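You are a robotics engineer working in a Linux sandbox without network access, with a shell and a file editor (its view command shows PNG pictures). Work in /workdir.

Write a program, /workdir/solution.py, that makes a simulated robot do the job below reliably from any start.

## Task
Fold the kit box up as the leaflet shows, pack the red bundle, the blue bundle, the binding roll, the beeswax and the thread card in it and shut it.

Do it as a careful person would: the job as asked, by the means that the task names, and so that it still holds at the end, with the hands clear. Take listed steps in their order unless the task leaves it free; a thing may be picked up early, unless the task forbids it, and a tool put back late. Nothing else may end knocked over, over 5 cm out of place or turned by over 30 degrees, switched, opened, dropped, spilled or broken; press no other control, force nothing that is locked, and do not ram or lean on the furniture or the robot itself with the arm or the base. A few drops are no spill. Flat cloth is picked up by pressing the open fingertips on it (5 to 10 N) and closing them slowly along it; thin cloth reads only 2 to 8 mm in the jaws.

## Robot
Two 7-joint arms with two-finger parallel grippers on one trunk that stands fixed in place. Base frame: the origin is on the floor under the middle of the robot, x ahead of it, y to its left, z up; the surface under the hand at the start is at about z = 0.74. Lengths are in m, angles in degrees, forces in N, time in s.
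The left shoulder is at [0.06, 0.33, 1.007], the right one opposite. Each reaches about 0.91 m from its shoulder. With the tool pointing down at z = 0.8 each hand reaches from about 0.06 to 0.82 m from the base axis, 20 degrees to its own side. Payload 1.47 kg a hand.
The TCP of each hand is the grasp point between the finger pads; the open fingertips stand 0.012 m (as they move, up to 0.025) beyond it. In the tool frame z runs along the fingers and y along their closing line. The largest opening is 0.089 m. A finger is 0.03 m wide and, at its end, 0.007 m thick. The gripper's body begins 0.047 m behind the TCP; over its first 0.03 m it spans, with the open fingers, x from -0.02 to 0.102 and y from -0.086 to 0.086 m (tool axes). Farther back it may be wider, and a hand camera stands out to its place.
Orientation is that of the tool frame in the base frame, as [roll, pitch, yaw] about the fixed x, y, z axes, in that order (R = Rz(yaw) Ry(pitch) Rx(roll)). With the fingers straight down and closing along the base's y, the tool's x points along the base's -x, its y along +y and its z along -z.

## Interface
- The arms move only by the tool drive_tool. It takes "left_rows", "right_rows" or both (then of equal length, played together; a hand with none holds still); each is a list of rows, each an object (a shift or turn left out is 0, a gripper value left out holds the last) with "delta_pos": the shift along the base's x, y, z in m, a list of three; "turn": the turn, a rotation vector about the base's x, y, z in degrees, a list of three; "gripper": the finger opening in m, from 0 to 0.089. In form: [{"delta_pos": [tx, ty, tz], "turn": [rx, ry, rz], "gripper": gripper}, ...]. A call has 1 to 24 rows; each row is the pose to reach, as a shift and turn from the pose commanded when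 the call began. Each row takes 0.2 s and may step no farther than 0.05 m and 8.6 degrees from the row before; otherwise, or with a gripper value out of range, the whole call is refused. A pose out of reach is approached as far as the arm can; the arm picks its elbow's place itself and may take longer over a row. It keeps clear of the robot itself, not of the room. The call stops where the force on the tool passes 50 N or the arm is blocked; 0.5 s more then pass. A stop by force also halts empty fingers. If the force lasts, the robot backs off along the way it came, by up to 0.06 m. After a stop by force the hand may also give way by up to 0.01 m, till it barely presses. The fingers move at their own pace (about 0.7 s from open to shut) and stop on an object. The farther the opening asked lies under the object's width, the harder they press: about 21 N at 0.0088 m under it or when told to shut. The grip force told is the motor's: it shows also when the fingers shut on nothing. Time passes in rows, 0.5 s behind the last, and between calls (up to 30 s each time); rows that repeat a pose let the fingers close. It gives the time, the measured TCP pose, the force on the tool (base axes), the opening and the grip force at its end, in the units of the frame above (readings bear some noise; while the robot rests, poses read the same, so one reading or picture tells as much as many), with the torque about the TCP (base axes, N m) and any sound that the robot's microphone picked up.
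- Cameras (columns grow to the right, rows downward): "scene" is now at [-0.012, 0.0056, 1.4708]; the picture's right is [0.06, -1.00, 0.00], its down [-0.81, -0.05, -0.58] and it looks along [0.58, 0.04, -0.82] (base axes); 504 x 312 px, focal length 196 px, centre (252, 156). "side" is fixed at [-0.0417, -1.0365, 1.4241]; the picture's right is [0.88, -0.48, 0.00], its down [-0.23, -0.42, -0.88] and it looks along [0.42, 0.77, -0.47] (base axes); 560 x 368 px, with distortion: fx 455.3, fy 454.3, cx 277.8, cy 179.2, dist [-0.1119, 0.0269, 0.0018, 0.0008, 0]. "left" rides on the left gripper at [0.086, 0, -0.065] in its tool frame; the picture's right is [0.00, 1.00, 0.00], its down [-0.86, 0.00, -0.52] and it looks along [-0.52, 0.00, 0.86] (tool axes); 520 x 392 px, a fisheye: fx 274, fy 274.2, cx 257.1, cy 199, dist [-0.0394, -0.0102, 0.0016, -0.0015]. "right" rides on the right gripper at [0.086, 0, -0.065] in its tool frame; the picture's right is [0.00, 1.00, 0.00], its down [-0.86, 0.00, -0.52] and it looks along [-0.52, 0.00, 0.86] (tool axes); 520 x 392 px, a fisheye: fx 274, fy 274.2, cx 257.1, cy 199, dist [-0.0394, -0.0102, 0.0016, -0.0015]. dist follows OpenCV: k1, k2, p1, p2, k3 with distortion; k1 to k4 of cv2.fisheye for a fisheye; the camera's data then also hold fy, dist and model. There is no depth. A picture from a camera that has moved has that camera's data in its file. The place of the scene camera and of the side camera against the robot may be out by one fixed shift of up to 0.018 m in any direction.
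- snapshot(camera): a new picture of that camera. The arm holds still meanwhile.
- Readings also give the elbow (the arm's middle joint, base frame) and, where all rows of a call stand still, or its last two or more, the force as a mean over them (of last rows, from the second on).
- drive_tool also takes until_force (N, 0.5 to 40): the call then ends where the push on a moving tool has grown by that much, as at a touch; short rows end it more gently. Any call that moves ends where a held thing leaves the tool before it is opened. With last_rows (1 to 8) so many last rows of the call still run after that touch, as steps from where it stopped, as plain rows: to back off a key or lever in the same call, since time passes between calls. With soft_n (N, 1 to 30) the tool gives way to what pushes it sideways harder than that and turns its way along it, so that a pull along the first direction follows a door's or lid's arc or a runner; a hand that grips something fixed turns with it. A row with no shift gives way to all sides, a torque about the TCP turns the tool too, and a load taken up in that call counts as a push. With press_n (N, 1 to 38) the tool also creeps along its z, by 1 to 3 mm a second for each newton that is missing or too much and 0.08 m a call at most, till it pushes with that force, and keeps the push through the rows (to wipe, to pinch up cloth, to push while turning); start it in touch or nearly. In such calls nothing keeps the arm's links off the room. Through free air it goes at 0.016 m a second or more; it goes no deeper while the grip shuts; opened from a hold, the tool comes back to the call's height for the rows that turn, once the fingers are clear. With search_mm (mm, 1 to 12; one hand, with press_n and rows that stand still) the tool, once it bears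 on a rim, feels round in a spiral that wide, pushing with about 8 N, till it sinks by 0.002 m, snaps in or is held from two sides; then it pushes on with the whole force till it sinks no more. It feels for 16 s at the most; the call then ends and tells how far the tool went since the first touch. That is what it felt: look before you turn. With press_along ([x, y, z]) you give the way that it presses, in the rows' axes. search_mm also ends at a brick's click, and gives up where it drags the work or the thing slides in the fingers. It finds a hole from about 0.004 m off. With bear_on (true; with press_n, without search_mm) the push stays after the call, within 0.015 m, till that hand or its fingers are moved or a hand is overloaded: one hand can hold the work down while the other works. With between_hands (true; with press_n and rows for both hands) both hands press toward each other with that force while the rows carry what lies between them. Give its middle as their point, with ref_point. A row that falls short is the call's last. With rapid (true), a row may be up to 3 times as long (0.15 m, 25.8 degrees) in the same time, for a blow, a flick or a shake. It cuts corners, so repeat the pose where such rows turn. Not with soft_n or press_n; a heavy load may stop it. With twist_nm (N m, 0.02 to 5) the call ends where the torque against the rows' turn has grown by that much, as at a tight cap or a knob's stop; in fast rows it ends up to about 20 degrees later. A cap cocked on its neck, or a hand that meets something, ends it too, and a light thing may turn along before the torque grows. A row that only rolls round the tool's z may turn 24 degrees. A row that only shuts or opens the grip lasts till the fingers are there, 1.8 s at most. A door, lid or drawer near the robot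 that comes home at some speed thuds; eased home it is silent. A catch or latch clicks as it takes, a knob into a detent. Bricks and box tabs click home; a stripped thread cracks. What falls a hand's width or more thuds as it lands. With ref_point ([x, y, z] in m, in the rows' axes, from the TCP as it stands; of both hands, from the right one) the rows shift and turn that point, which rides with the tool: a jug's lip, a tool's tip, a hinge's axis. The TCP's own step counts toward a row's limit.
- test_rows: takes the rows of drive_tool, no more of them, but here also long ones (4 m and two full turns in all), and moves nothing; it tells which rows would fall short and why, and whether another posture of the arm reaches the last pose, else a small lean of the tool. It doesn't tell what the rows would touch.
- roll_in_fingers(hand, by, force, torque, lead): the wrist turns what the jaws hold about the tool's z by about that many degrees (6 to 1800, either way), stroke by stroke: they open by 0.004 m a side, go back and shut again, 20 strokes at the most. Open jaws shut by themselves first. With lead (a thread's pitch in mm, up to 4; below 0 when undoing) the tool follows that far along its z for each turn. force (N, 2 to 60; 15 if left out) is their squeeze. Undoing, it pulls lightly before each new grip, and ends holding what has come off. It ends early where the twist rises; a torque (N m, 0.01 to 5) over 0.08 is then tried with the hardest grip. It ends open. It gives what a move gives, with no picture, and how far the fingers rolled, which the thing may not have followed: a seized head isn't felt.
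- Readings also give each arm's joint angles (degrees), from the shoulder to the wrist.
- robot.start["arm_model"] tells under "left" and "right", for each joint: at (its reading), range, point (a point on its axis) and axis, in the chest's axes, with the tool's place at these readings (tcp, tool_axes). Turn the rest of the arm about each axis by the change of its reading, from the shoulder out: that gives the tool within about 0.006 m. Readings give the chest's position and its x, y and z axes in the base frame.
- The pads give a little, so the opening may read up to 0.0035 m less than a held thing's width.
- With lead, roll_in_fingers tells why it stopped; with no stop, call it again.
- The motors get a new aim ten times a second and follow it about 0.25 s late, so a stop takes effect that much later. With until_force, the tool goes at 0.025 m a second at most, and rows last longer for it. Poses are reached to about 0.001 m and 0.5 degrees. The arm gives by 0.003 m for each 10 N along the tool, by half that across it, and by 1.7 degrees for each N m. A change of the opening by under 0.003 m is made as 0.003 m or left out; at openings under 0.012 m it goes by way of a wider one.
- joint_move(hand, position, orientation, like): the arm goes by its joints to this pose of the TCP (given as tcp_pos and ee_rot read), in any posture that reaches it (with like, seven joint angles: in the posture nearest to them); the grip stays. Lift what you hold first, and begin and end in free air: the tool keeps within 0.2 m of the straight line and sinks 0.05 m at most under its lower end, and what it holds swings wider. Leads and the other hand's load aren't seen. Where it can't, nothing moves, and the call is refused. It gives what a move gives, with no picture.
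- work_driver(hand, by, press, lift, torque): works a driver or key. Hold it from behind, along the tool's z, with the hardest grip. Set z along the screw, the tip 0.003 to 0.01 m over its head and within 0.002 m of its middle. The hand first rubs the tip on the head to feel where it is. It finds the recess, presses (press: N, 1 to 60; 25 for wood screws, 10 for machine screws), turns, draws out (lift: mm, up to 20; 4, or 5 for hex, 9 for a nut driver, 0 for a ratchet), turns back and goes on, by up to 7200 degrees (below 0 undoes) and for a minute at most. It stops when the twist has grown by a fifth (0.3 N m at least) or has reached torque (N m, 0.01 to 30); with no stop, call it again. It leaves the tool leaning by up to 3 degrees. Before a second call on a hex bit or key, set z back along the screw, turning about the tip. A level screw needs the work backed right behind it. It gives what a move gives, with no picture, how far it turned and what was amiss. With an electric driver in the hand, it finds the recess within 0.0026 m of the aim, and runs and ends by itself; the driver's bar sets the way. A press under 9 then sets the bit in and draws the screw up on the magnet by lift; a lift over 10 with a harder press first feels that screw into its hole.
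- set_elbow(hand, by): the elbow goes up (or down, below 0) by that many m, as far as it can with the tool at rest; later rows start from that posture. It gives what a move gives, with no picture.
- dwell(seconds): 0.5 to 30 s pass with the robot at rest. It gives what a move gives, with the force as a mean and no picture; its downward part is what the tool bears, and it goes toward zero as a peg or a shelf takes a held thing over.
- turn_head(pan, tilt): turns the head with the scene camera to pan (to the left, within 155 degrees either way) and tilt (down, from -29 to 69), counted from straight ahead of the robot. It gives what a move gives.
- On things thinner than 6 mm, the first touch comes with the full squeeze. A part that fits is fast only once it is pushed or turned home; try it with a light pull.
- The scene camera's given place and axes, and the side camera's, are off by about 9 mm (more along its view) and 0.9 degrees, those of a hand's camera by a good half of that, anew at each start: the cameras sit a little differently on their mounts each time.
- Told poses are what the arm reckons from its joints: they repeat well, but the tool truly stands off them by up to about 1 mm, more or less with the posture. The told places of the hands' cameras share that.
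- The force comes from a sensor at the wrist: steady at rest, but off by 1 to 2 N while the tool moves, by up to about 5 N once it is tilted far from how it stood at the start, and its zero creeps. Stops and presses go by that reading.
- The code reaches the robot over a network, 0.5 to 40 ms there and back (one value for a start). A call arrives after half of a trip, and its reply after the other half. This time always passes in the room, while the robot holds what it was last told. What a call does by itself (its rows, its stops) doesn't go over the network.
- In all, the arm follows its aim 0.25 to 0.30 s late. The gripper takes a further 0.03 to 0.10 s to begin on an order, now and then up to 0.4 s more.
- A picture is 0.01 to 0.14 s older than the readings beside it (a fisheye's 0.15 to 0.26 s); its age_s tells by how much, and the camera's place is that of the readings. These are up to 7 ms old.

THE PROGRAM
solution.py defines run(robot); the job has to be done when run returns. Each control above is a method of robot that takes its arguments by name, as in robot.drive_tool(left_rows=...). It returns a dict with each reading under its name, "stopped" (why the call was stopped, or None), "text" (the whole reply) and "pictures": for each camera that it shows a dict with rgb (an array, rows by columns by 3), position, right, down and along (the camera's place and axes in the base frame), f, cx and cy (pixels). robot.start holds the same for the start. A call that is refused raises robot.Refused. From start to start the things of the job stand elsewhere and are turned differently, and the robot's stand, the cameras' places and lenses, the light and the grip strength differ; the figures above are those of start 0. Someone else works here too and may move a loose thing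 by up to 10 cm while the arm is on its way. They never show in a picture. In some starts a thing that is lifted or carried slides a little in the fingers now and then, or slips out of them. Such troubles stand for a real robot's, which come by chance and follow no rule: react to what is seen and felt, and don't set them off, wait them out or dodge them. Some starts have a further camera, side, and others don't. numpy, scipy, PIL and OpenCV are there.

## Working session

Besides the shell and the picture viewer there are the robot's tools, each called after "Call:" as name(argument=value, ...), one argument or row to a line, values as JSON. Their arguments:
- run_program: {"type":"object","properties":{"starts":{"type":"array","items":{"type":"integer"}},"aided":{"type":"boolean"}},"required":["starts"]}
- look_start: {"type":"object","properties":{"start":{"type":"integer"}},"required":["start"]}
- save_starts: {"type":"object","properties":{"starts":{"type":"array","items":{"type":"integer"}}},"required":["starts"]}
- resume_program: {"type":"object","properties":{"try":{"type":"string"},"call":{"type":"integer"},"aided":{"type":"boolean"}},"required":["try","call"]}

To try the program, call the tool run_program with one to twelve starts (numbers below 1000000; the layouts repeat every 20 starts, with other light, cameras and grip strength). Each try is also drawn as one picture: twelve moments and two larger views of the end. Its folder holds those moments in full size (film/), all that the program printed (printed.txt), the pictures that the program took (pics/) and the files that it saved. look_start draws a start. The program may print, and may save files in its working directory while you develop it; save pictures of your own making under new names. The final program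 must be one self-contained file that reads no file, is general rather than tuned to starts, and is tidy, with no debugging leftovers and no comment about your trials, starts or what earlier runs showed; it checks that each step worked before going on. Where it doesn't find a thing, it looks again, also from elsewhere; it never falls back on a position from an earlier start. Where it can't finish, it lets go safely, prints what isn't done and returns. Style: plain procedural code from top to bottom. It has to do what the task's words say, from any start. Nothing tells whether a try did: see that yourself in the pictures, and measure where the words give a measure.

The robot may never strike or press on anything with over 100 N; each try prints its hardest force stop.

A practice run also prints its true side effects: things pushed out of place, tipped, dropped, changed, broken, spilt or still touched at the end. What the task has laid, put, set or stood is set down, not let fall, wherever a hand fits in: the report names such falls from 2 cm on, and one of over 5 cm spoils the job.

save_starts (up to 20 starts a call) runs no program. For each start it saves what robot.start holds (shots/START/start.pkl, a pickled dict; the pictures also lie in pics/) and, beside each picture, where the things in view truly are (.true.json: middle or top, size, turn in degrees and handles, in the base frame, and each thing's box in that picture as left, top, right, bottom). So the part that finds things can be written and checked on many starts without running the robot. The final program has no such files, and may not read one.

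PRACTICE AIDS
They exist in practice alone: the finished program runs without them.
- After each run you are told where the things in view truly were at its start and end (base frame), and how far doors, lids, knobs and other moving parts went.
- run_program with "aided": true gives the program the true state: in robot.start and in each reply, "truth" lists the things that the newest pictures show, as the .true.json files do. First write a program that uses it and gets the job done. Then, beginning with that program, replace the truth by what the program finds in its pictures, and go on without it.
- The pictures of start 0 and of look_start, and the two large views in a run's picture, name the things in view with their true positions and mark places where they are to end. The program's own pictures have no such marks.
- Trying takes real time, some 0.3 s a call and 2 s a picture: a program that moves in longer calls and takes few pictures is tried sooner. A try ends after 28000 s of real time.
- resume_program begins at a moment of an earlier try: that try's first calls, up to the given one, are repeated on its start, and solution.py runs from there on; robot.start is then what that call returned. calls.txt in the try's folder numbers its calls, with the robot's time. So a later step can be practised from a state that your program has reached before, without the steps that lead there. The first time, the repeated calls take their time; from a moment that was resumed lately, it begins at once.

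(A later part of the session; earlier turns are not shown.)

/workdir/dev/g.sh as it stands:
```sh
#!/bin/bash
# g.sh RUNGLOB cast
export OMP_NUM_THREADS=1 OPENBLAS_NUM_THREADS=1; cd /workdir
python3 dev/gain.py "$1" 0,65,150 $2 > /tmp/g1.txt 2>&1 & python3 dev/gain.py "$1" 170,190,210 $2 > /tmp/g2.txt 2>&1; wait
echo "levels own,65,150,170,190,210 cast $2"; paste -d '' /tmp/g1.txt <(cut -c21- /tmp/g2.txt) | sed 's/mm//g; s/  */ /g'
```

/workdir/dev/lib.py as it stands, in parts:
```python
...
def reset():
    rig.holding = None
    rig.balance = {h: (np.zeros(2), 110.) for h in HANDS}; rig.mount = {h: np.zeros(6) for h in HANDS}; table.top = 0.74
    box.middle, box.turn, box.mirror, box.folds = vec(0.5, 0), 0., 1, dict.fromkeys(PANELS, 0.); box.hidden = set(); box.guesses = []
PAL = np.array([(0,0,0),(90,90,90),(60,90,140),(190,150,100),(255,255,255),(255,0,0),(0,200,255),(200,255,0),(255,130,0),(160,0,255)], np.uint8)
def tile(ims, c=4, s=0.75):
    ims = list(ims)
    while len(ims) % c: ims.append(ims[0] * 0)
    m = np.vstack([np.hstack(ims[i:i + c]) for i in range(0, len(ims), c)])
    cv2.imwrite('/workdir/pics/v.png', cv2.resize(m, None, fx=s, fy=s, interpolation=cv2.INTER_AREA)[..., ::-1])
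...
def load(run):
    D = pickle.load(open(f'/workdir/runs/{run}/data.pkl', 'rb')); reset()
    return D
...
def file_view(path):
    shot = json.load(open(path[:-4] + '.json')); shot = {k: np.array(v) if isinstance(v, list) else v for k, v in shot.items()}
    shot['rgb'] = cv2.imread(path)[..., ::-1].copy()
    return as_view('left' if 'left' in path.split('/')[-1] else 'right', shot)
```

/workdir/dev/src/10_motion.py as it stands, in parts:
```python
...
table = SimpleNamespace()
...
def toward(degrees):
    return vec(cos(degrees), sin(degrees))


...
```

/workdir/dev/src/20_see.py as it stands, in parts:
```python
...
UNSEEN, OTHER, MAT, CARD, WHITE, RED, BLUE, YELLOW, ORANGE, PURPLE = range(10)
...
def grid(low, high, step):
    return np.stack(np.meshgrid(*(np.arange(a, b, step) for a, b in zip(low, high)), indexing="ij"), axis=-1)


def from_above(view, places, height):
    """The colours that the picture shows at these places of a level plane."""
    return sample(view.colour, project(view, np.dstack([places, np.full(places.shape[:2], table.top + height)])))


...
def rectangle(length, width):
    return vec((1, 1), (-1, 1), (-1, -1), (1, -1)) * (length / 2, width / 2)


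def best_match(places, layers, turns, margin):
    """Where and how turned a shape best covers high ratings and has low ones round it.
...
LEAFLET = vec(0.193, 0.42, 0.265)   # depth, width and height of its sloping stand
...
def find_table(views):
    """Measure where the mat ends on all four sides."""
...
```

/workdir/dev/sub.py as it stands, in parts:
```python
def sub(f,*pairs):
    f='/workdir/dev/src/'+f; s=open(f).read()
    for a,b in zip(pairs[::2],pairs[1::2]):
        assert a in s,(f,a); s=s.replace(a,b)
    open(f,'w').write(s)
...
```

```bash
cd /workdir && cat dev/src/30_fold.py
```

```text
# ---------------------------------------------------------------- folding
SPRING_BACK = 0.59      # a crease comes to rest at about this share of the angle that it was folded to


def hold(holder, place, lean, push, pusher_pose):
    """Bring both hands over their work and pin the card to the table with the holder's fingertips."""
    def pinning(height):
        return at(np.r_[place, height], -90 * own_side(holder), lean)
    bring_both({holder: pinning(0.12), other(holder): at_height(pusher_pose, 0.12)})
    square_up(other(holder), 15)
    locate()
    move(holder, [pinning(0.12), pinning(0.06), pinning(0.012)], step=0.02)
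    tare(holder)
    bear_down(holder, push)


def edge_pose(edge, out, bearing, lean, opening=0.0):
    """The pose that has the leading edge of the fingertips at `edge`, the hand leaning along `out`."""
    half = FINGER + opening / 2
    return at(edge + half * np.r_[cos(lean) * out, -sin(lean)], bearing, lean * out, opening)


def on_panel(hinge, out, radius, angle, proud=0.0):
    """A point of a panel that lay along `out` and is folded by `angle`, `proud` of its middle plane on the outer side."""
    return np.r_[hinge + out * (radius * cos(angle) + proud * sin(angle)),
                 BOARD / 2 + radius * sin(angle) - proud * cos(angle)]


def pry_up(hand, name, hinge, length, bearing, push=17.0):
    """Raise a flat panel by pressing on its cut edge and carrying that edge along its arc."""
    out = PANELS[name].out[:2]
    inward = -in_base(out)
    press = dict(press_n=push, press_along=inward.tolist())
    beside = edge_pose(np.r_[hinge + out * (length + 0.008), 0.012], out, bearing, -0.5)
    move(hand, [raised(beside, rig.goal[hand][2] - table.top), beside])
    if not touch_down(hand, 0.02):
        raise Setback("there is no table beside the card")
    # The arm gives in such a way that a push toward its shoulder lifts the fingertip off the table.
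    shift(hand, 0.002 * inward - (0.0047 + 0.003 * inward[:2] @ toward(heading(SHOULDER[hand] - beside[:2]))) * UP)
    ease = 0.0
    for _ in range(6):
        why = play({hand: [moved(rig.goal[hand], ease * UP)] * 3}, **press)
        if why:
            raise Setback(f"the push on the {name} was cut short ({why})")
        beyond = (rig.goal[hand][:3] - beside[:3]) @ inward - 0.008
        pushing, bearing_down = -force(hand) @ inward, force(hand)[2]
        dev_log("preload", hand)
        if beyond > 0.014 or pushing > 0.85 * push and bearing_down < 6:
            break
        # While the fingertip bears hard on the table, friction there takes the push that is meant for the card.
        ease = np.clip((bearing_down - 3) * 0.0006, 0, 0.005) * (pushing > 0.5 * push)
    if beyond > 0.014 or pushing < 0.7 * push:
        raise Setback(f"the finger missed the edge of the {name}")
    box.middle = box.middle + inward[:2] * (beyond - 0.002)
    unload = bearing_down * 0.0005 * UP
    play({hand: [moved(rig.goal[hand], unload + length * (inward * (1 - cos(a)) + UP * sin(a))) for a in (0, 2, 5, 8, 12, 16, 20, 24)]}, **press)
    dev_log("lifted", hand)
    if -force(hand) @ inward < 0.4 * push:
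        raise Setback(f"the finger slipped off the {name}")
    start = math.degrees(math.asin(np.clip((rig.goal[hand][2] - table.top) / length, 0, 1)))
    way = [moved(rig.goal[hand], length * (inward * (cos(start) - cos(a)) + UP * (sin(a) - sin(start)))) for a in np.linspace(start, 60, 8)[1:]]
    move(hand, way + way[-1:] * 2)
    dev_log("pried", hand)
    move(hand, [moved(way[k], -inward * gap) for k, gap in ((5, 0.005), (3, 0.012), (2, 0.022), (2, 0.022))])
    rig.goal[hand] = measured(hand)
    box.folds[name] = 31.0


def overfold(hand, hinge, out, length, bearing, angle):
    """Push a raised panel over to `angle` and hold it there, so that it springs back to upright."""
    def pose(a):
        edge = on_panel(hinge, out, length - np.interp(a, (30, 70), (0, 0.007)), a, BOARD / 2) - UP * np.interp(a, (30, 70), (0.013, 0))
        return raised(edge_pose(edge, out, bearing, np.interp(a, (30, 110), (2, 20))), 0.005)
    outside = moved(pose(20), in_base(out) * 0.016)
    move(hand, [at_height(outside, rig.goal[hand][2] - table.top), outside])
    tare(hand)
    move(hand, [pose(a) for a in np.linspace(20, angle, 23)])
    wait(8)
    dev_log("overfolded", hand); dev_angles(hand)
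    move(hand, [pose(a) for a in np.linspace(angle, 95, 5)] + [moved(pose(95), in_base(out) * 0.015 + 0.02 * UP)])


def fold_up(name, pusher, hinge, length, bearing, holding, angle, least, ears=()):
    """Crease a panel to `angle`, or farther until it rests at `least`; the other hand holds the card as `holding` says."""
    out = PANELS[name].out[:2]
    for _ in range(4):
        if box.folds[name] >= least:
            return
        hold(other(pusher), *holding, 32, edge_pose(np.r_[hinge + out * length, 0], out, bearing, 0))
        box.guesses = [{name: rest} | dict.fromkeys(ears, bend * (rest > 70)) for rest in range(0, 106, 6) for bend in (-8, -22)[:1 + bool(ears)]]
        if box.folds[name] < 15:
            pry_up(pusher, name, hinge, length, bearing)
        overfold(pusher, hinge, out, length, bearing, angle)
        inspect()
        if box.folds[name] > least - 20:
            angle = min(angle + (least + 3 - box.folds[name]) / SPRING_BACK, 166)
    raise Setback(f"the {name} does not stay up")


def fold_side(side):
    pusher = box.front_hand if side > 0 else box.lid_hand
    own = own_side(pusher)
    fold_up(SIDES[side] + " side", pusher, vec(side * 0.0915, -own * 0.004), 0.0485, -90 * own,
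            (vec(-side * 0.028, -own * 0.012), vec(-14 * side, -16 * own)), 153, 76, [SIDES[side] + " front ear", SIDES[side] + " back ear"])


def fold_wing(side):
    fold_up(SIDES[side] + " wing", box.lid_hand, vec(side * 0.087, -0.24), 0.0385, 90,
            (vec(-side * 0.028, -0.228), vec(-14 * side, 16)), 158, 83)


def fold_flap():
    fold_up("flap", box.lid_hand, vec(0, -0.3276), 0.0385, 0, (vec(0, -0.19), vec(0, 20)), 112, 50)


def fold_ears(end, angle=155):
    """Sweep the two ears at one end in round their hinges on the side walls."""
    hand, bearing = (box.front_hand if end > 0 else box.lid_hand), -90 * end

    def pose(a, gap=0.0):
        along, inward = vec(-side * sin(a), end * cos(a)), vec(-side * cos(a), -end * sin(a))
        half = 0.015 * abs(inward @ toward(bearing)) + FINGER * abs(inward @ toward(bearing + 90))
        return at(np.r_[vec(side * 0.093, end * 0.0932) + 0.038 * along - inward * (half + BOARD / 2 + gap), 0.012], bearing, -10 * inward)
    ears = {side: f"{word} {'front' if end > 0 else 'back'} ear" for side, word in SIDES.items()}
    for _ in range(3):
        unfolded = {side: name for side, name in ears.items() if box.folds[name] < 75}
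        if not unfolded:
            return
        hold(other(hand), vec(0, -0.05 * end), vec(0, -20 * end), 15, at(vec(0, 0.2 * end, 0), bearing))
        box.guesses = [dict(zip(unfolded.values(), rests)) for rests in product((90, -8, -22), repeat=len(unfolded))]
        for side in unfolded:
            travel(hand, pose(-30, 0.008), 0.07)
            tare(hand)
            move(hand, [pose(a) for a in np.linspace(-22, angle, 20)])
            wait(5)
            dev_log("ear", hand); dev_angles(hand)
            move(hand, [pose(angle - 20), at_height(pose(angle - 50), 0.03), at_height(pose(angle - 70), 0.07)])
        inspect()
    raise Setback("the ears do not stay in")


def press_tabs_home():
    """With the rolled wall pinched, press on its top with the other hand and draw it down until both tabs click."""
    hand, presser = box.front_hand, box.lid_hand
    travel(presser, at(vec(-0.06, 0.093, 0.064), 90, (-28, 0)), 0.075)
    tare(presser)
    for push in (10, 20, 30):
        ease = (force(presser) - in_base(vec(0, 3))) * vec(0.0003, 0.0003, 0)
        play({presser: [moved(rig.goal[presser], ease)] * 8}, press_n=push, press_along=in_base(vec(-0.1, -0.3, -1)).tolist(), bear_on=True)
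    dev_log('press', presser); dev_log('', hand); dev_angles(hand)
    for _ in range(7):
        move(hand, [moved(rig.goal[hand], -0.003 * UP)] * 3)
        dev_log('drag', hand)
        if rig.clicks >= 2:
            break
    dev_angles(hand)
    rig.goal[hand] = moved(measured(hand), 0.001 * UP)
    for gap in (0.0, 0.0135, 0.0, 0.0135, 0.0):
        move(hand, [opened(rig.goal[hand], gap)] * 4)
    if rig.clicks < 2:
        raise Setback("the front wall's tabs did not click home")


def roll_front():
    """Raise the front wall, roll the inner wall over the ears and press its tabs into the floor's slots."""
    hand, holder = box.front_hand, box.lid_hand
    out, hinge = vec(0, 1), vec(0, 0.0966)
    lean, opening = 25, 0.042

    def pushing(v, z, gap=opening):
        return edge_pose(vec(0.04, v, z), out, 0, lean, gap)

    def raising(a):
        bend, reach = (np.interp(a, (0, 15, 40), values) for values in ((31, 50, 52), (0.0467, 0.043, 0.037)))
        drop = np.interp(a, (0, 4, 15, 40), (0.017, 0.012, 0.007, 0))
        top = on_panel(hinge, out, 0.0547, a)
        return pushing(top[1] + reach * cos(a + bend), top[2] + reach * sin(a + bend) - drop, np.interp(a, (25, 80), (0, opening)))

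    def squeezing(a):
        tilt = lean * (1 - a / 90)
        inner = vec(0.0899 - 0.030 * cos(a) - 0.0015 * sin(a), 0.0515 - 0.030 * sin(a) + 0.0015 * cos(a))
        gap = (0.0985 - inner[0]) / cos(tilt)
        return at(np.r_[0.04, inner + gap / 2 * vec(cos(tilt), -sin(tilt))], 0, (0, tilt), gap)
    locked = [name for name in PANELS if name in FRONT or name.endswith(" side")]
    if "wall top" in box.settled:
        return
    hold(holder, vec(0, -0.05), vec(0, -20), 32, at(vec(0, 0.21, 0), 0))
    box.guesses = [dict(zip(FRONT, rests)) for rests in ((0, 0, 0), (0, 0, 31), (25, 5, 35), (52, 5, 45), (52, 28, 71), (90, 90, 90))]
    if box.folds["inner wall"] < 15:
        pry_up(hand, "inner wall", vec(0, 0.148), 0.05, 0)
    lift(hand, 0.12)
    locate(hand)
    way = [raising(a) for a in (0, 2, 4, 7, 10, 15, *np.linspace(20, 90, 12))]
    outside = moved(way[0], in_base(out) * 0.015)
    move(hand, [at_height(outside, 0.1), outside])
    tare(hand)
    move(hand, way)
    dev_log('up', hand); dev_angles(hand)
    try:
        move(hand, [pushing(0.0966 - 0.040 * sin(a) + 0.0015 * cos(a), 0.0495 + 0.040 * cos(a) + 0.0015 * sin(a)) for a in np.linspace(55, 90, 5)])
        move(hand, [squeezing(a) for a in np.linspace(3, 90, 24)])
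        move(hand, [opened(squeezing(90), 0.0)] * 8)
        dev_log('squeezed', hand); dev_angles(hand)
        if rig.reading[hand + "_gripper_width"] < 2 * BOARD:
            raise Setback("the front wall did not come up")
        press_tabs_home()
    finally:
        follow(hand, [opened(measured(hand), 0.03 if rig.clicks >= 2 else 0.08)] * 5)
    dev_log('seated', hand); dev_log('', holder); dev_angles(hand)
    lift(hand, 0.08)
    move(hand, [moved(rig.goal[hand], in_base(vec(0, 0.12, 0.04)))])
    lift(holder, 0.12)
    box.folds.update(dict.fromkeys(locked, 89.5))
    box.settled.update(locked)
    box.guesses = []
    inspect()


def swing_lid(down_to):
    """Take the lid by its flap, swing it up until the back wall stands, and let it go at the angle `down_to`."""
    hand, holder = box.lid_hand, box.front_hand
    out, hinge = vec(0, -1), vec(0, -0.0966)
    perch = vec(-0.015, -0.007, BOARD)
    if THINGS["blue bundle"].packed:
        perch = np.r_[np.clip(in_box(THINGS["blue bundle"].place) + (0.015, 0), -0.04, 0.04), max(thing.top for thing in THINGS.values())]

    def pinning(above):
        return at(np.r_[perch[:2], perch[2] + above], 0, (0, 20))

    def straddling(above):
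        crease = placed(panel_frames()["flap"], vec(0, -PANELS["flap"].crease))
        return at(vec(0, in_box(crease[:2])[1] - 0.005, crease[2] - table.top + above), 0, opening=0.05)

    def gripping(a, opening=0.0):
        lean = min(a * 0.6, 35)
        return at(on_panel(hinge, out, 0.231, a) + 0.012 * vec(0, sin(lean), cos(lean)), 0, (0, lean), opening)
    bring_both({holder: pinning(0.12), hand: straddling(0.12)})
    locate()
    first = math.degrees(math.asin(np.clip((straddling(0)[2] - table.top - BOARD) / 0.231, 0, 1)))
    move_both({holder: pinning(0.05), hand: straddling(0.05)}, {holder: pinning(0.01), hand: straddling(0.012)})
    tare(holder)
    bear_down(holder, 12)
    tare(hand)
    move(hand, [gripping(first, 0.02)] + [gripping(first)] * 5)
    dev_log('grip', hand)
    if rig.reading[hand + "_gripper_width"] < 0.001:
        raise Setback("the fingers missed the flap")
    box.headroom = 0.26
    box.guesses = [{"back wall": rest, "lid": 0.1} for rest in range(1, 60, 4)]
    move(hand, [gripping(a) for a in (*np.arange(first + 2, 90, 3), 91)])
    wait(8)
    dev_log('raise', hand); dev_angles('scene')
    move(hand, [gripping(a) for a in np.linspace(88, down_to, round((88 - down_to) / 3) + 1)])
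    if not down_to:
        wait(8)
    dev_log('lowered', hand); dev_angles('scene')
    move(hand, [gripping(down_to, 0.05)] * 4)
    shift(hand, -0.06 * tool_frame(rig.goal[hand])[1][:, 2])
    inspect()


def lid_angle():
    """How far the lid has come over from lying open; 180 when shut."""
    return box.folds["back wall"] + box.folds["lid"]


def shut_lid():
    """Bring the lid over, tuck its flap in behind the front wall and press it down."""
    hand, tucker = box.lid_hand, box.front_hand
    out, hinge = vec(0, -1), vec(0, -0.0966)
    lean, opening = 35, 0.07

    def on_lid(a, radius):
        root = on_panel(hinge, out, 0.048, min(a, 90))
        return on_panel(root[:2], out, radius, a, BOARD / 2) + UP * (root[2] - BOARD / 2)

    def pushing(a):
        slope = max(a, 90 - lean)
        inset = np.interp(a, (108, 137), (0.02, 0.118))
        tilt = lean - max(0, a - 160)
        gap = np.interp(a, (85, 115), (0, opening))
        contact = on_lid(a, 0.183) + inset * vec(0, cos(slope), -sin(slope))
        return edge_pose(contact + FINGER * vec(0, cos(tilt), sin(tilt)) * np.clip((a - 135) / 20, 0, 1), out, 0, tilt, gap)

    def tucking(a, flap_angle):
        root = on_lid(a, 0.183) + vec(0, sin(a), cos(a)) * BOARD / 2
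        return edge_pose(on_panel(root[:2], out, 0.02, flap_angle, BOARD / 2) + UP * (root[2] - BOARD / 2), -out, 0, 25)

    def pin_front_wall():
        """Hold the box down by its front wall, with the other hand ready behind the lid."""
        def behind():
            return moved(pushing(20), in_base(out) * 0.02)
        for v in (0.087, 0.083):
            bring_both({tucker: edge_pose(vec(0, v, 0.16), -out, 0, 30), hand: at_height(behind(), 0.25)})
            locate()
            move_both({tucker: edge_pose(vec(0, v, 0.066), -out, 0, 30), hand: behind()})
            tare(tucker)
            play({tucker: [rig.goal[tucker]] * 10}, press_n=15, press_along=in_base(vec(0, -0.15, -1)).tolist(), bear_on=True)
            dev_log('pinned', tucker)
            if rig.goal[tucker][2] > table.top + 0.043:
                return
            shift(tucker, -0.05 * tool_frame(rig.goal[tucker])[1][:, 2])
        raise Setback("the fingers slid off the front wall")

    def bring_over_by_edge():
        pin_front_wall()
        box.headroom, box.guesses = 0.28, guesses
        tare(hand)
        move(hand, [pushing(a) for a in np.arange(20, 139, 3)])
        dev_log('shut', hand); dev_angles('scene', tucker, hand)
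        move(tucker, [moved(rig.goal[tucker], in_base(vec(0, 0.006, 0.015))), aside])
        move(hand, [pushing(a) for a in np.arange(140, 161, 2)])

    def bring_over_by_root():
        """A lid that has been down before stands tall; it is pushed low, against a finger before the front wall."""
        behind = moved(pushing(160), in_base(out) * 0.13)
        bring_both({tucker: edge_pose(vec(0, 0.11, 0.015), -out, 0, 30), hand: behind})
        move(tucker, [edge_pose(vec(0, 0.1, 0.015), -out, 0, 30)])
        box.headroom, box.guesses = 0.28, guesses
        tare(hand)
        move(hand, [moved(pushing(160), in_base(out) * 0.004)], step=0.005)
        dev_log('root', hand); dev_angles('scene', tucker, hand)
        move(tucker, [aside])
        move(hand, [pushing(a) for a in np.arange(160, first + 1)])
    guesses = [{"back wall": wall, "lid": lid, "flap": flap} for wall, lid, flap in
               ((88, 92, 87), (86, 82, 88), (85, 72, 70), (75, 60, 60), (58, 45, 60), (50, 52, 50), (45, 27, 60), (38, 12, 60), (32, 1, 60))]
    aside = edge_pose(vec(0, 0.15, 0.08), -out, 0, 25)
    first = np.clip(round(lid_angle()), 160, 168)
    if lid_angle() > 173:
        return
    if box.folds["lid"] > 30:
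        bring_over_by_root()
    else:
        if lid_angle() < 22:
            swing_lid(55)
        box.settled.update(set(PANELS) - {"back wall", "lid"})
        bring_over_by_edge()
    dev_log('shut 160', hand); dev_angles('scene', tucker, hand)
    rig.goal[tucker] = measured(tucker)
    move(tucker, [moved(tucking(first, 195), in_base(vec(0, 0.01, 0.01)))])
    tare(tucker)
    move(tucker, [tucking(first, flap_angle) for flap_angle in np.arange(195, 296, 5)])
    dev_log('tuck', tucker); dev_log('   ', hand); dev_angles('scene', tucker, hand)
    if force(tucker) @ in_base(-out) < 2:
        raise Setback("the finger missed the flap")
    angles = np.arange(first + 1, 174)
    play({tucker: [tucking(a, 295) for a in angles], hand: [pushing(a) for a in angles]})
    dev_log('down', tucker); dev_log('   ', hand); dev_angles('scene', tucker, hand)
    move(tucker, [moved(rig.goal[tucker], in_base(by)) for by in (vec(0, 0.03, 0.005), vec(0, 0.06, 0.05))])
    move(hand, [pushing(a) for a in np.arange(174, 183)])
    wait(10)
    dev_log('shut', hand); dev_angles('scene', tucker, hand)
    went_home = measured(hand)[2] < pushing(182)[2] + 0.005
    move(hand, [moved(rig.goal[hand], in_base(by)) for by in (vec(0, -0.001, 0.008), vec(0, -0.006, 0.03))])
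    inspect()
    if not went_home or lid_angle() < 163:
        raise Setback("the lid does not stay shut")
```

```bash
cd /workdir && cat dev/lib.py | head -80; cat > /tmp/lf.py <<'EOF'
exec(open('/workdir/dev/lib.py').read())
import os
L = pickle.load(open('/tmp/leaflets.pkl', 'rb'))
for d in sorted(glob.glob('/workdir/runs/' + sys.argv[1])):
    s = int(d.split('start')[-1]); reset()
    if len(glob.glob(d + '/pics/*.png')) < 100 or s % 20 not in L: continue
    fs = sorted((p for p in glob.glob(d + '/pics/*.png') if not os.path.basename(p).startswith('000') and 'scene' not in p), key=lambda p: int(os.path.basename(p).split('_')[0]))[:4]
    views = [file_view(f) for f in fs]; table.leaflet = None; find_table(views)
    c = np.array(L[s % 20]['centre'][:2])
    places = grid((table.edge + 0.2, table.right), (table.back - 0.03, table.left), 0.005)
    seen = np.array([from_above(view, places, 0) for view in views])
    ratings = np.where((seen == MAT).any(axis=0), -1, (seen == WHITE).any(axis=0)).astype(np.float32)
    foot = rectangle(0.08, LEAFLET[1]) + (0.04, 0)
    score, place, turn = best_match(places, [(ratings, [foot])], np.arange(-30, 31, 2), 0.02)
    p = place + toward(turn) * LEAFLET[0] / 2
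    far = np.abs(places[..., 1] - c[1]) < 0.25
    r2 = np.where(far, -1, ratings).astype(np.float32)
    s2, p2, t2 = best_match(places, [(r2, [foot])], np.arange(-30, 31, 2), 0.02)
    print(s, s % 20, f'{score:.2f}', ((p - c) * 1000).round(), 'other', f'{s2:.2f}', p2.round(2), 'back', round(table.back, 3), 'front of leaflet to back', round(table.back - place[0], 3))
EOF
export OMP_NUM_THREADS=1 OPENBLAS_NUM_THREADS=1; python3 /tmp/lf.py '06[5-9]*' > /tmp/a.txt 2>&1 & python3 /tmp/lf.py '07*' > /tmp/b.txt 2>&1; wait; cat /tmp/a.txt /tmp/b.txt | sort -k2 -n
```

```text
import glob, pickle, time, sys
exec(''.join(open(f).read() for f in sorted(glob.glob('/workdir/dev/src/[1-8]*.py'))), globals())
def reset():
    rig.holding = None
    rig.balance = {h: (np.zeros(2), 110.) for h in HANDS}; rig.mount = {h: np.zeros(6) for h in HANDS}; table.top = 0.74
    box.middle, box.turn, box.mirror, box.folds = vec(0.5, 0), 0., 1, dict.fromkeys(PANELS, 0.); box.hidden = set(); box.guesses = []
PAL = np.array([(0,0,0),(90,90,90),(60,90,140),(190,150,100),(255,255,255),(255,0,0),(0,200,255),(200,255,0),(255,130,0),(160,0,255)], np.uint8)
def tile(ims, c=4, s=0.75):
    ims = list(ims)
    while len(ims) % c: ims.append(ims[0] * 0)
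    m = np.vstack([np.hstack(ims[i:i + c]) for i in range(0, len(ims), c)])
    cv2.imwrite('/workdir/pics/v.png', cv2.resize(m, None, fx=s, fy=s, interpolation=cv2.INTER_AREA)[..., ::-1])
def overlay(v):
    im = np.ascontiguousarray(v.shot['rgb']).copy(); n, f, p, nr = outline_points(v); o = nearest_edges(v, p, nr, 3)
    for q, k in zip(p, o): cv2.circle(im, tuple(np.round(q * 16).astype(int).tolist()), 20, (0, 255, 0) if abs(k) < 1.5 else (255, 0, 0), -1, cv2.LINE_AA, 4)
    return im
def load(run):
    D = pickle.load(open(f'/workdir/runs/{run}/data.pkl', 'rb')); reset()
    return D
def view_at(D, k, true=False):
    d = D['data'][k]; dev_restore(copy.deepcopy(d['state'])); return as_view(d['hand'], d['view'])
def true_folds(D, *ks):
    out = {}
    for d in D['data'][:max(ks) + 1]:
        for t in d['truth'] or []:
            if 'now' in t and t['name'].startswith('kit'): out[dev_name(t['name'])] = t['now']
    return out
import json
def file_view(path):
    shot = json.load(open(path[:-4] + '.json')); shot = {k: np.array(v) if isinstance(v, list) else v for k, v in shot.items()}
    shot['rgb'] = cv2.imread(path)[..., ::-1].copy()
    return as_view('left' if 'left' in path.split('/')[-1] else 'right', shot)
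1000 0 0.78 [-5. -0.] other 0.39 [0.93 0.02] back 0.964 front of leaflet to back 0.295
200 0 0.83 [2. 3.] other 0.39 [0.96 0.02] back 0.988 front of leaflet to back 0.312
2000 0 0.81 [3. 5.] other 0.39 [0.94 0.01] back 0.968 front of leaflet to back 0.292
1001 1 0.80 [ 2. -0.] other 0.39 [ 1.   -0.37] back 1.028 front of leaflet to back 0.253
2001 1 0.82 [ 5. -1.] other 0.39 [ 1.   -0.36] back 1.028 front of leaflet to back 0.25
201 1 0.87 [4. 5.] other 0.39 [ 1.   -0.36] back 1.028 front of leaflet to back 0.25
1002 2 0.92 [-3.  1.] other 0.39 [1.04 0.03] back 1.068 front of leaflet to back 0.251
2002 2 0.86 [-2.  8.] other 0.57 [1.05 0.49] back 1.096 front of leaflet to back 0.28
202 2 0.87 [ 4. -7.] other 0.39 [1.05 0.03] back 1.08 front of leaflet to back 0.256
1003 3 0.81 [-2.  1.] other 0.39 [0.9  0.03] back 0.928 front of leaflet to back 0.252
303 3 0.91 [-2.  2.] other 0.39 [0.9  0.03] back 0.928 front of leaflet to back 0.252
1004 4 0.82 [-0.  3.] other 0.39 [ 0.89 -0.31] back 0.92 front of leaflet to back 0.311
2004 4 0.90 [6. 2.] other 0.39 [ 0.88 -0.31] back 0.912 front of leaflet to back 0.297
304 4 0.75 [6. 0.] other 0.39 [ 0.88 -0.31] back 0.912 front of leaflet to back 0.297
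84 4 0.71 [-3. 17.] other 0.39 [0.89 0.22] back 0.92 front of leaflet to back 0.314
1005 5 0.94 [5. 0.] other 0.39 [1.06 0.15] back 1.088 front of leaflet to back 0.303
2005 5 0.97 [ 4. -9.] other 0.39 [1.05 0.15] back 1.08 front of leaflet to back 0.296
205 5 0.96 [ 14. -11.] other 0.39 [1.04 0.15] back 1.068 front of leaflet to back 0.276
305 5 1.00 [ 2. -9.] other 0.39 [1.03 0.15] back 1.064 front of leaflet to back 0.283
1006 6 0.97 [8. 5.] other 0.39 [0.93 0.28] back 0.96 front of leaflet to back 0.24
2006 6 0.88 [-0.  4.] other 0.39 [ 0.94 -0.26] back 0.976 front of leaflet to back 0.264
306 6 0.94 [-2.  3.] other 0.39 [0.94 0.07] back 0.968 front of leaflet to back 0.258
1007 7 0.83 [ 6. -8.] other 0.39 [ 0.99 -0.09] back 1.024 front of leaflet to back 0.346
2007 7 0.74 [-2. -7.] other 0.46 [ 0.98 -0.53] back 1.04 front of leaflet to back 0.37
307 7 0.80 [-7. -6.] other 0.39 [ 0.98 -0.03] back 1.008 front of leaflet to back 0.343
1008 8 0.66 [ -2. -11.] other 0.39 [1.04 0.06] back 1.076 front of leaflet to back 0.338
2008 8 0.74 [ 5. -6.] other 0.39 [1.07 0.06] back 1.096 front of leaflet to back 0.351
208 8 0.66 [ 10. -10.] other 0.39 [1.06 0.06] back 1.092 front of leaflet to back 0.342
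1009 9 0.95 [ 6. -2.] other 0.39 [ 0.95 -0.35] back 0.984 front of leaflet to back 0.302
209 9 0.91 [6. 0.] other 0.39 [ 0.96 -0.05] back 0.988 front of leaflet to back 0.306
1110 10 0.81 [-5.  8.] other 0.39 [0.98 0.02] back 1.012 front of leaflet to back 0.25
2010 10 0.80 [-1.  8.] other 0.39 [0.98 0.02] back 1.008 front of leaflet to back 0.241
310 10 0.86 [ 5. 11.] other 0.39 [1.   0.02] back 1.028 front of leaflet to back 0.256
1111 11 0.84 [-2.  9.] other 0.39 [ 0.89 -0.35] back 0.924 front of leaflet to back 0.246
2011 11 0.92 [ 5. -2.] other 0.39 [ 0.9  -0.37] back 0.932 front of leaflet to back 0.247
311 11 0.83 [ 3. -2.] other 0.39 [ 0.89 -0.37] back 0.924 front of leaflet to back 0.241
1112 12 0.87 [ 3. -6.] other 0.39 [0.99 0.06] back 1.024 front of leaflet to back 0.246
2012 12 0.77 [ -6. -14.] other 0.39 [0.99 0.06] back 1.028 front of leaflet to back 0.259
212 12 0.77 [ 152. -483.] other 0.82 [ 0.93 -0.39] back 1.024 front of leaflet to back 0.097
312 12 0.80 [-7. -2.] other 0.39 [0.98 0.06] back 1.012 front of leaflet to back 0.244
1114 14 0.84 [3. 1.] other 0.39 [ 1.   -0.06] back 1.028 front of leaflet to back 0.31
2014 14 0.83 [-2.  2.] other 0.39 [ 0.98 -0.06] back 1.008 front of leaflet to back 0.295
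214 14 0.93 [ 2. -3.] other 0.39 [ 0.98 -0.06] back 1.016 front of leaflet to back 0.299
1115 15 0.83 [-5.  5.] other 0.39 [ 0.98 -0.35] back 1.012 front of leaflet to back 0.241
2015 15 0.77 [13. 10.] other 0.39 [1.02 0.07] back 1.056 front of leaflet to back 0.267
315 15 0.77 [6. 3.] other 0.39 [ 1.   -0.36] back 1.032 front of leaflet to back 0.25
1116 16 0.77 [-4. -5.] other 0.39 [ 0.89 -0.09] back 0.928 front of leaflet to back 0.349
216 16 0.90 [-3. -2.] other 0.39 [ 0.88 -0.1 ] back 0.912 front of leaflet to back 0.332
316 16 0.93 [ 0. -6.] other 0.39 [ 0.88 -0.1 ] back 0.916 front of leaflet to back 0.333
1118 18 0.93 [2. 0.] other 0.39 [ 0.96 -0.33] back 0.988 front of leaflet to back 0.285
2018 18 0.93 [ 5. 10.] other 0.39 [ 0.97 -0.31] back 1.0 front of leaflet to back 0.295
218 18 0.93 [1. 7.] other 0.39 [ 0.95 -0.32] back 0.984 front of leaflet to back 0.282
1119 19 0.88 [-5. -0.] other 0.39 [ 1.02 -0.36] back 1.052 front of leaflet to back 0.276
2019 19 0.92 [-1.  7.] other 0.39 [ 1.03 -0.35] back 1.064 front of leaflet to back 0.283
219 19 0.83 [1. 1.] other 0.39 [ 1.03 -0.37] back 1.06 front of leaflet to back 0.278
```

```bash
cd /workdir && cat > /tmp/v212.py <<'EOF'
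exec(open('/workdir/dev/lib.py').read())
import os
d = '/workdir/runs/066_start212'; reset()
fs = sorted((p for p in glob.glob(d + '/pics/*.png') if not os.path.basename(p).startswith('000') and 'scene' not in p), key=lambda p: int(os.path.basename(p).split('_')[0]))[:4]
views = [file_view(f) for f in fs]
tile([v.shot['rgb'] for v in views] + [PAL[v.colour] for v in views], 4, 0.75)
EOF
python3 /tmp/v212.py
```

```text
(no output)
```

View /workdir/pics/v.png

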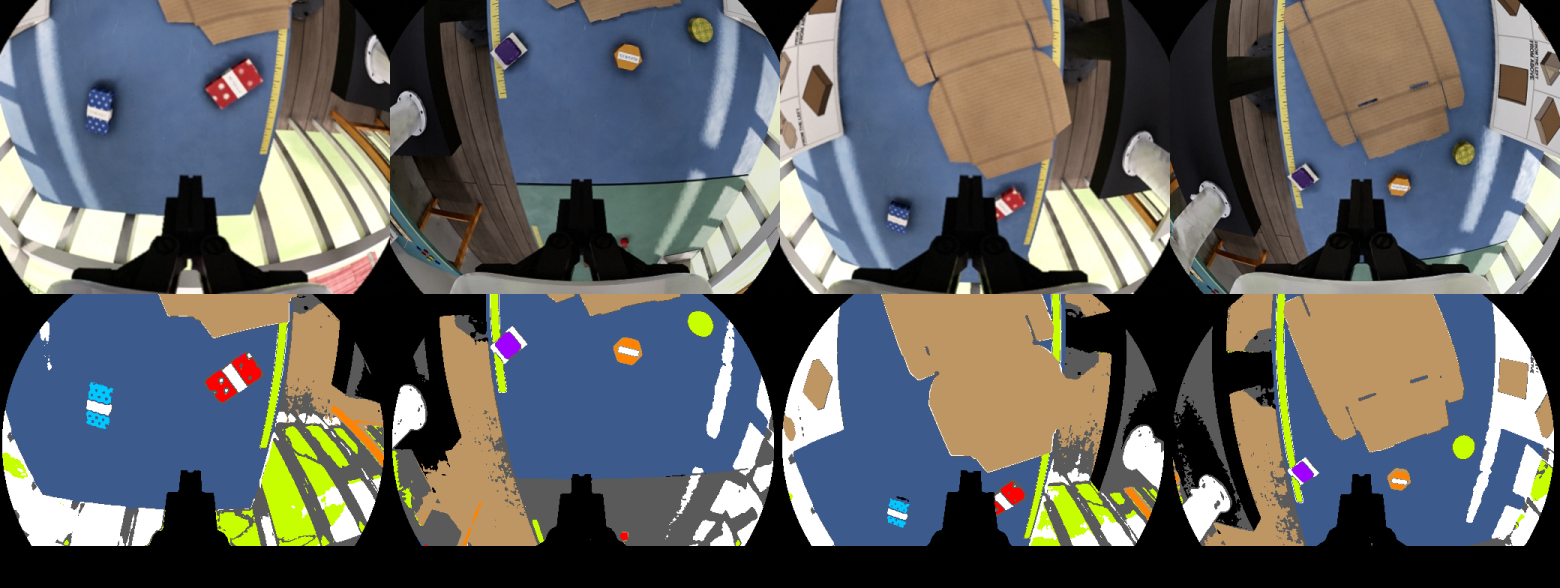

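```bash
cd /workdir && cat > /tmp/lf.py <<'EOF'
exec(open('/workdir/dev/lib.py').read())
import os
L = pickle.load(open('/tmp/leaflets.pkl', 'rb'))
for d in sorted(glob.glob('/workdir/runs/' + sys.argv[1])):
    s = int(d.split('start')[-1]); reset()
    if len(glob.glob(d + '/pics/*.png')) < 100 or s % 20 not in L: continue
    fs = sorted((p for p in glob.glob(d + '/pics/*.png') if not os.path.basename(p).startswith('000') and 'scene' not in p), key=lambda p: int(os.path.basename(p).split('_')[0]))[:4]
    views = [file_view(f) for f in fs]; table.leaflet = None; find_table(views)
    c = np.array(L[s % 20]['centre'][:2]); out = []
    for depth, margin in ((0.08, 0.03), (0.08, 0.13), (0.12, 0.1)):
        places = grid((table.edge + 0.2, table.right), (table.back - margin, table.left), 0.005)
        seen = np.array([from_above(view, places, 0) for view in views])
        ratings = np.where((seen == MAT).any(axis=0), -1, (seen == WHITE).any(axis=0)).astype(np.float32)
        foot = rectangle(depth, LEAFLET[1]) + (depth / 2, 0)
        score, place, turn = best_match(places, [(ratings, [foot])], np.arange(-30, 31, 2), 0.02)
        p = place + toward(turn) * LEAFLET[0] / 2
        far = (np.abs(places[..., 1] - c[1]) < 0.23) & (places[..., 0] > c[0] - 0.15)
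        r2 = np.where(far, -1, ratings).astype(np.float32)
        s2, p2, t2 = best_match(places, [(r2, [foot])], np.arange(-30, 31, 2), 0.02)
        out.append(f'{score:.2f}/{s2:.2f} {str(((p - c) * 1000).round().astype(int)):12s}')
    print(s, s % 20, *out)
EOF
export OMP_NUM_THREADS=1 OPENBLAS_NUM_THREADS=1; python3 /tmp/lf.py '06[5-9]*' > /tmp/a.txt 2>&1 & python3 /tmp/lf.py '07*' > /tmp/b.txt 2>&1; wait; cat /tmp/a.txt /tmp/b.txt | sort -k2 -n
```

```text
1000 0 0.78/0.39 [-5  0]      0.78/0.39 [-5  0]      0.82/0.37 [-4  3]     
200 0 0.83/0.39 [2 3]        0.83/0.39 [2 3]        0.84/0.37 [3 6]       
2000 0 0.81/0.39 [3 5]        0.81/0.39 [3 5]        0.85/0.37 [2 3]       
1001 1 0.80/0.39 [2 0]        0.85/0.39 [  7 -10]    0.74/0.37 [  7 -20]   
2001 1 0.82/0.39 [ 5 -1]      0.85/0.39 [ 5 -1]      0.72/0.38 [ 10 -26]   
201 1 0.87/0.39 [4 5]        0.93/0.39 [4 5]        0.82/0.37 [4 5]       
1002 2 0.92/0.41 [-3  1]      0.97/0.41 [-3  1]      0.81/0.43 [-8 -7]     
2002 2 0.86/0.55 [-2  8]      0.86/0.40 [-2  8]      0.71/0.42 [-7  3]     
202 2 0.87/0.41 [ 4 -7]      0.92/0.41 [ 4 -7]      0.78/0.42 [-1 -7]     
1003 3 0.81/0.41 [-2  1]      0.81/0.41 [-2  1]      0.82/0.37 [-2  1]     
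303 3 0.91/0.42 [-2  2]      0.91/0.42 [-2  2]      0.90/0.37 [-2  2]     
1004 4 0.82/0.39 [0 3]        0.82/0.39 [0 3]        0.91/0.37 [0 3]       
2004 4 0.90/0.39 [6 2]        0.90/0.39 [6 2]        0.99/0.37 [6 2]       
304 4 0.75/0.39 [6 0]        0.75/0.39 [6 0]        0.86/0.37 [6 0]       
84 4 0.71/0.39 [-3 17]      0.71/0.39 [-3 17]      0.80/0.37 [-3 22]     
1005 5 0.94/0.43 [5 0]        0.94/0.43 [5 0]        0.92/0.45 [ 5 -5]     
2005 5 0.97/0.43 [ 4 -9]      0.97/0.43 [ 4 -9]      0.94/0.44 [ 4 -9]     
205 5 0.96/0.43 [ 14 -11]    0.96/0.43 [ 14 -11]    0.94/0.45 [ 14 -11]   
305 5 1.00/0.42 [ 2 -9]      1.00/0.42 [ 2 -9]      0.97/0.44 [ 2 -9]     
1006 6 0.97/0.39 [8 5]        0.97/0.39 [8 5]        0.99/0.41 [8 5]       
2006 6 0.88/0.40 [0 4]        0.88/0.40 [0 4]        0.89/0.42 [0 6]       
306 6 0.94/0.39 [-2  3]      0.94/0.39 [-2  3]      0.99/0.41 [-2  3]     
1007 7 0.83/0.43 [ 6 -8]      0.83/0.43 [ 6 -8]      0.91/0.37 [ 6 -8]     
2007 7 0.74/0.48 [-2 -7]      0.74/0.42 [-2 -7]      0.76/0.37 [-2 -7]     
307 7 0.80/0.41 [-7 -6]      0.80/0.41 [-7 -6]      0.90/0.37 [-7 -6]     
1008 8 0.66/0.47 [ -2 -11]    0.66/0.47 [ -2 -11]    0.54/0.46 [103  65]   
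2008 8 0.74/0.47 [ 5 -6]      0.74/0.47 [ 5 -6]      0.58/0.39 [  5 -10]   
208 8 0.66/0.48 [ 10 -10]    0.66/0.48 [ 10 -10]    0.54/0.40 [ 10 -20]   
1009 9 0.95/0.39 [ 6 -2]      0.95/0.39 [ 6 -2]      0.99/0.37 [ 6 -2]     
209 9 0.91/0.40 [6 0]        0.91/0.40 [6 0]        0.93/0.37 [ 6 -5]     
1110 10 0.81/0.39 [-5  8]      0.81/0.39 [-5  8]      0.78/0.37 [-5 11]     
2010 10 0.80/0.39 [-1  8]      0.86/0.39 [-1  8]      0.91/0.37 [-1  8]     
310 10 0.86/0.39 [ 5 11]      0.87/0.39 [ 5 11]      0.78/0.37 [ 5 11]     
1111 11 0.84/0.41 [-2  9]      0.84/0.41 [-2  9]      0.92/0.42 [-2 13]     
2011 11 0.92/0.41 [ 5 -2]      0.92/0.41 [ 5 -2]      1.02/0.43 [ 5 -2]     
311 11 0.83/0.40 [ 3 -2]      0.83/0.40 [ 3 -2]      0.90/0.43 [ 3 -2]     
1112 12 0.87/0.41 [ 3 -6]      0.87/0.41 [ 3 -6]      0.70/0.43 [  3 -11]   
2012 12 0.77/0.40 [ -6 -14]    0.77/0.40 [ -6 -14]    0.65/0.42 [ -6 -23]   
212 12 0.77/0.86 [ 152 -483]  0.77/0.47 [ 2 12]      0.67/0.42 [  -3 -118] 
312 12 0.80/0.40 [-7 -2]      0.80/0.40 [-7 -2]      0.69/0.43 [ -7 -11]   
1114 14 0.84/0.43 [3 1]        0.84/0.43 [3 1]        0.88/0.44 [3 1]       
2014 14 0.83/0.42 [-2  2]      0.83/0.42 [-2  2]      0.90/0.44 [-2  2]     
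214 14 0.93/0.41 [ 2 -3]      0.93/0.41 [ 2 -3]      1.01/0.43 [ 2 -3]     
1115 15 0.83/0.39 [-5  5]      0.84/0.39 [-5  5]      0.76/0.42 [-5 15]     
2015 15 0.77/0.40 [13 10]      0.77/0.40 [13 10]      0.68/0.41 [ 8 22]     
315 15 0.77/0.40 [6 3]        0.78/0.40 [6 6]        0.70/0.41 [ 6 16]     
1116 16 0.77/0.39 [-4 -5]      0.77/0.39 [-4 -5]      0.97/0.37 [-4  0]     
216 16 0.90/0.39 [-3 -2]      0.90/0.39 [-3 -2]      1.08/0.37 [-3 -2]     
316 16 0.93/0.39 [ 0 -6]      0.93/0.39 [ 0 -6]      1.09/0.37 [ 0 -6]     
1118 18 0.93/0.42 [2 0]        0.93/0.42 [2 0]        0.93/0.43 [7 0]       
2018 18 0.93/0.42 [ 5 10]      0.93/0.42 [ 5 10]      0.96/0.43 [ 4 11]     
218 18 0.93/0.43 [1 7]        0.93/0.43 [1 7]        0.98/0.43 [1 7]       
1119 19 0.88/0.40 [-5  0]      0.92/0.40 [-6  3]      0.87/0.41 [-5  0]     
2019 19 0.92/0.40 [-1  7]      0.95/0.40 [-1  7]      0.87/0.42 [-1  7]     
219 19 0.83/0.40 [1 1]        0.86/0.40 [1 1]        0.80/0.42 [1 1]       
```

```bash
cd /workdir && python3 - <<'EOF'
exec(open('dev/sub.py').read())
import inspect
s = open('dev/src/20_see.py').read()
old = "places = grid((table.edge + 0.2, table.right), (table.back - 0.03, table.left), 0.005)"
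new = "places = grid((table.edge + 0.2, table.right), (table.back - 0.13, table.left), 0.005)"
assert s.count(old) == 1
open('dev/src/20_see.py', 'w').write(s.replace(old, new))
EOF
time dev/g.sh '075_start111[0-35]' 0,0
```

```text
levels own,65,150,170,190,210 cast 0,0
close beeswax | 1.81 1.85 2 | 1.79 1.84 2 | 1.81 1.85 3 | 1.80 1.88 3 | 1.78 1.88 3 | 1.78 1.90 3
close binding roll | 1.35 1.54 2 | 1.36 1.55 2 | 1.34 1.54 2 | 1.34 1.55 2 | 1.41 1.61 2 | 1.42 1.64 3
close blue bundle | 1.56 1.70 4 | 1.60 1.73 4 | 1.59 1.71 4 | 1.59 1.71 4 | 1.60 1.72 4 | 1.12 1.68 26
close red bundle | 0.76 1.68 13 | 0.75 1.70 13 | 0.76 1.68 13 | 0.76 1.68 13 | 0.76 1.67 13 | 0.73 1.70 22
close thread card | 1.87 1.89 2 | 1.87 1.89 3 | 1.86 1.89 2 | 1.86 1.89 2 | 1.86 1.89 2 | 1.84 1.88 2
fit | 6.00 7.91 0 | 5.97 7.99 0 | 6.00 7.87 0 | 5.18 7.78 1 | 3.23 6.86 1 | 1.95 5.77 2
fit pack | 2.00 2.00 4 | 2.00 2.00 4 | 2.00 2.00 4 | 2.00 2.00 4 | 2.00 2.00 4 | 2.00 2.00 4
in box beeswax | 1.60 1.66 5 | 1.62 1.68 5 | 1.63 1.65 5 | 1.62 1.64 5 | 1.63 1.64 5 | 1.65 1.66 5
in box binding roll | 1.27 1.33 4 | 1.26 1.35 4 | 1.28 1.33 4 | 1.27 1.33 4 | 1.27 1.34 4 | 1.28 1.34 4
in box blue bundle | 1.43 1.56 5 | 1.46 1.56 5 | 1.46 1.56 5 | 1.46 1.56 5 | 1.21 1.48 13 | 0.79 1.02 27
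in box red bundle | 1.54 1.61 6 | 1.51 1.61 6 | 1.53 1.60 6 | 1.53 1.61 6 | 1.53 1.59 5 | 1.53 1.59 5
in box thread card | 1.55 1.71 1 | 1.57 1.73 1 | 1.51 1.71 1 | 1.50 1.71 1 | 1.50 1.70 1 | 1.50 1.72 1
leaflet | 2.00 2.00 0 | 2.00 2.00 5 | 2.00 2.00 1 | 2.00 2.00 1 | 2.00 2.00 5 | 2.00 2.00 5
survey beeswax | 1.67 1.80 2 | 1.67 1.80 2 | 1.70 1.79 2 | 1.78 1.80 6 | 1.78 1.83 2 | 1.79 1.84 2
survey binding roll | 1.30 1.39 4 | 1.31 1.40 4 | 1.29 1.39 4 | 1.29 1.39 4 | 1.26 1.43 368 | 1.33 1.40 322
survey blue bundle | 1.43 1.66 4 | 1.48 1.69 3 | 1.46 1.68 4 | 1.45 1.68 4 | 1.46 1.68 4 | 1.46 1.65 4
survey red bundle | 1.53 1.64 6 | 1.55 1.66 6 | 1.53 1.65 6 | 1.54 1.66 6 | 1.55 1.68 6 | 1.56 1.68 5
survey thread card | 1.71 1.78 4 | 1.72 1.78 4 | 1.70 1.78 4 | 1.69 1.78 4 | 1.60 1.77 4 | 1.48 1.78 3
table | 2.00 2.00 0 | 1.60 2.00 4 | 1.60 2.00 4 | 1.60 2.00 8 | 0.40 2.00 16 | -0.40 2.00 24
real	1m16.024s
user	2m26.629s
sys	0m1.603s
```

```bash
cd /workdir && export OMP_NUM_THREADS=1 OPENBLAS_NUM_THREADS=1; python3 dev/surveys.py '06[5-9]*' > /tmp/a.txt 2>&1 & python3 dev/surveys.py '07*' > /tmp/b.txt 2>&1; wait; cat /tmp/a.txt /tmp/b.txt
```

```text
84 [0.68 1.36] [-3. 17.] beeswax 0.00/1.63 thread card 0.00/1.89
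212 [0.69 1.37] [ 2. 12.] beeswax 1.84/0.96
218 [0.71 1.35] [1. 7.] red bundle 1.35/0.98
done
304 [0.67 1.36] [6. 0.] blue bundle 1.16/0.51
307 [0.69 1.35] [-7. -6.] beeswax 1.65/0.96
317 [0.69 1.36] None beeswax 1.69/1.00
1006 [0.68 1.37] [8. 5.] blue bundle 1.11/0.44
2002 [0.72 1.37] [-2.  8.] binding roll 1.23/0.53
2010 [0.68 1.35] [-1.  8.] red bundle 1.62/0.78
2018 [0.72 1.37] [ 5. 10.] red bundle 1.23/0.48
done
```

```bash
cd /workdir && python3 dev/final.py && cp solution.py dev/final_079.py && rm -rf /tmp/src_079 && cp -r dev/src /tmp/src_079 && diff dev/final_077.py solution.py
```

```text
unused globals set()
undefined set()
lines 1613 longest 148
330a331
>     burnt = (rgb[..., :2] > 254).all(axis=2)
337,339c338,340
<         MAT: (red < -0.05) & (blue > 0.03) & (blue - red > 0.14),
<         WHITE: (abs(red) < 0.13) & (abs(blue) < 0.17) & (light > 1.25),
<         YELLOW: (red > -0.17) & (blue < -0.3) & (blue < -4.2 * red),
---
>         MAT: (red < -0.05) & (blue > 0.03) & (blue - red > 0.14) & ~burnt,
>         WHITE: (abs(red) < 0.13) & (abs(blue) < 0.17) & (light > 1.25) | burnt & (blue > -0.17),
>         YELLOW: (red > -0.17) & (blue < -0.3) & (blue < -4.2 * red) | burnt,
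391a393,401
> def grown(mask, radius):
>     return cv2.dilate(mask.astype(np.uint8), cv2.getStructuringElement(cv2.MORPH_ELLIPSE, (2 * round(radius) + 1,) * 2)) > 0
> 
> 
> def bridged(mask, radius):
>     """The mask with its gaps filled, where they are narrower than twice the radius."""
>     return ~grown(~grown(mask, radius), radius)
> 
> 
451c461
<     places = grid((table.edge + 0.2, table.right), (table.back - 0.03, table.left), 0.005)
---
>     places = grid((table.edge + 0.2, table.right), (table.back - 0.13, table.left), 0.005)
469,471c479,485
<         step = places[1, 0, 0] - places[0, 0, 0]
<         disc = cv2.getStructuringElement(cv2.MORPH_ELLIPSE, (2 * round(0.014 / step) + 1,) * 2)
<         own = (colours == thing.colour) & ((places > (table.edge + 0.05 * tumbled, table.right)) & (places < (table.back, table.left))).all(axis=2)
---
>         span = 0.014 / (places[1, 0, 0] - places[0, 0, 0])
>         on_table = ((places > (table.edge + 0.05 * tumbled, table.right + 0.02)) & (places < (table.back - 0.06, table.left - 0.03))).all(axis=2)
>         # In glaring light the beeswax looks as yellow as the binding roll; the label across it tells them apart.
>         warm = np.isin(colours, (YELLOW, ORANGE)) & on_table
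>         label = bridged(warm, span) & ~grown(colours != WHITE, span / 6)
>         colours[warm & grown(label, 1.5 * span)] = ORANGE
>         own = (colours == thing.colour) & on_table
473,475c487,488
<             near = cv2.dilate(own.astype(np.uint8), disc)
<             own = (cv2.erode(near, disc) > 0) | (near > 0) & np.isin(colours, thing.trim)
<         ratings = np.where(own, 1, rated(colours, {}, -1))
---
>             own = bridged(own, span) | grown(own, span) & np.isin(colours, thing.trim)
>         ratings = np.where(own, 1, rated(colours, {thing.colour: 0}, -1))
```

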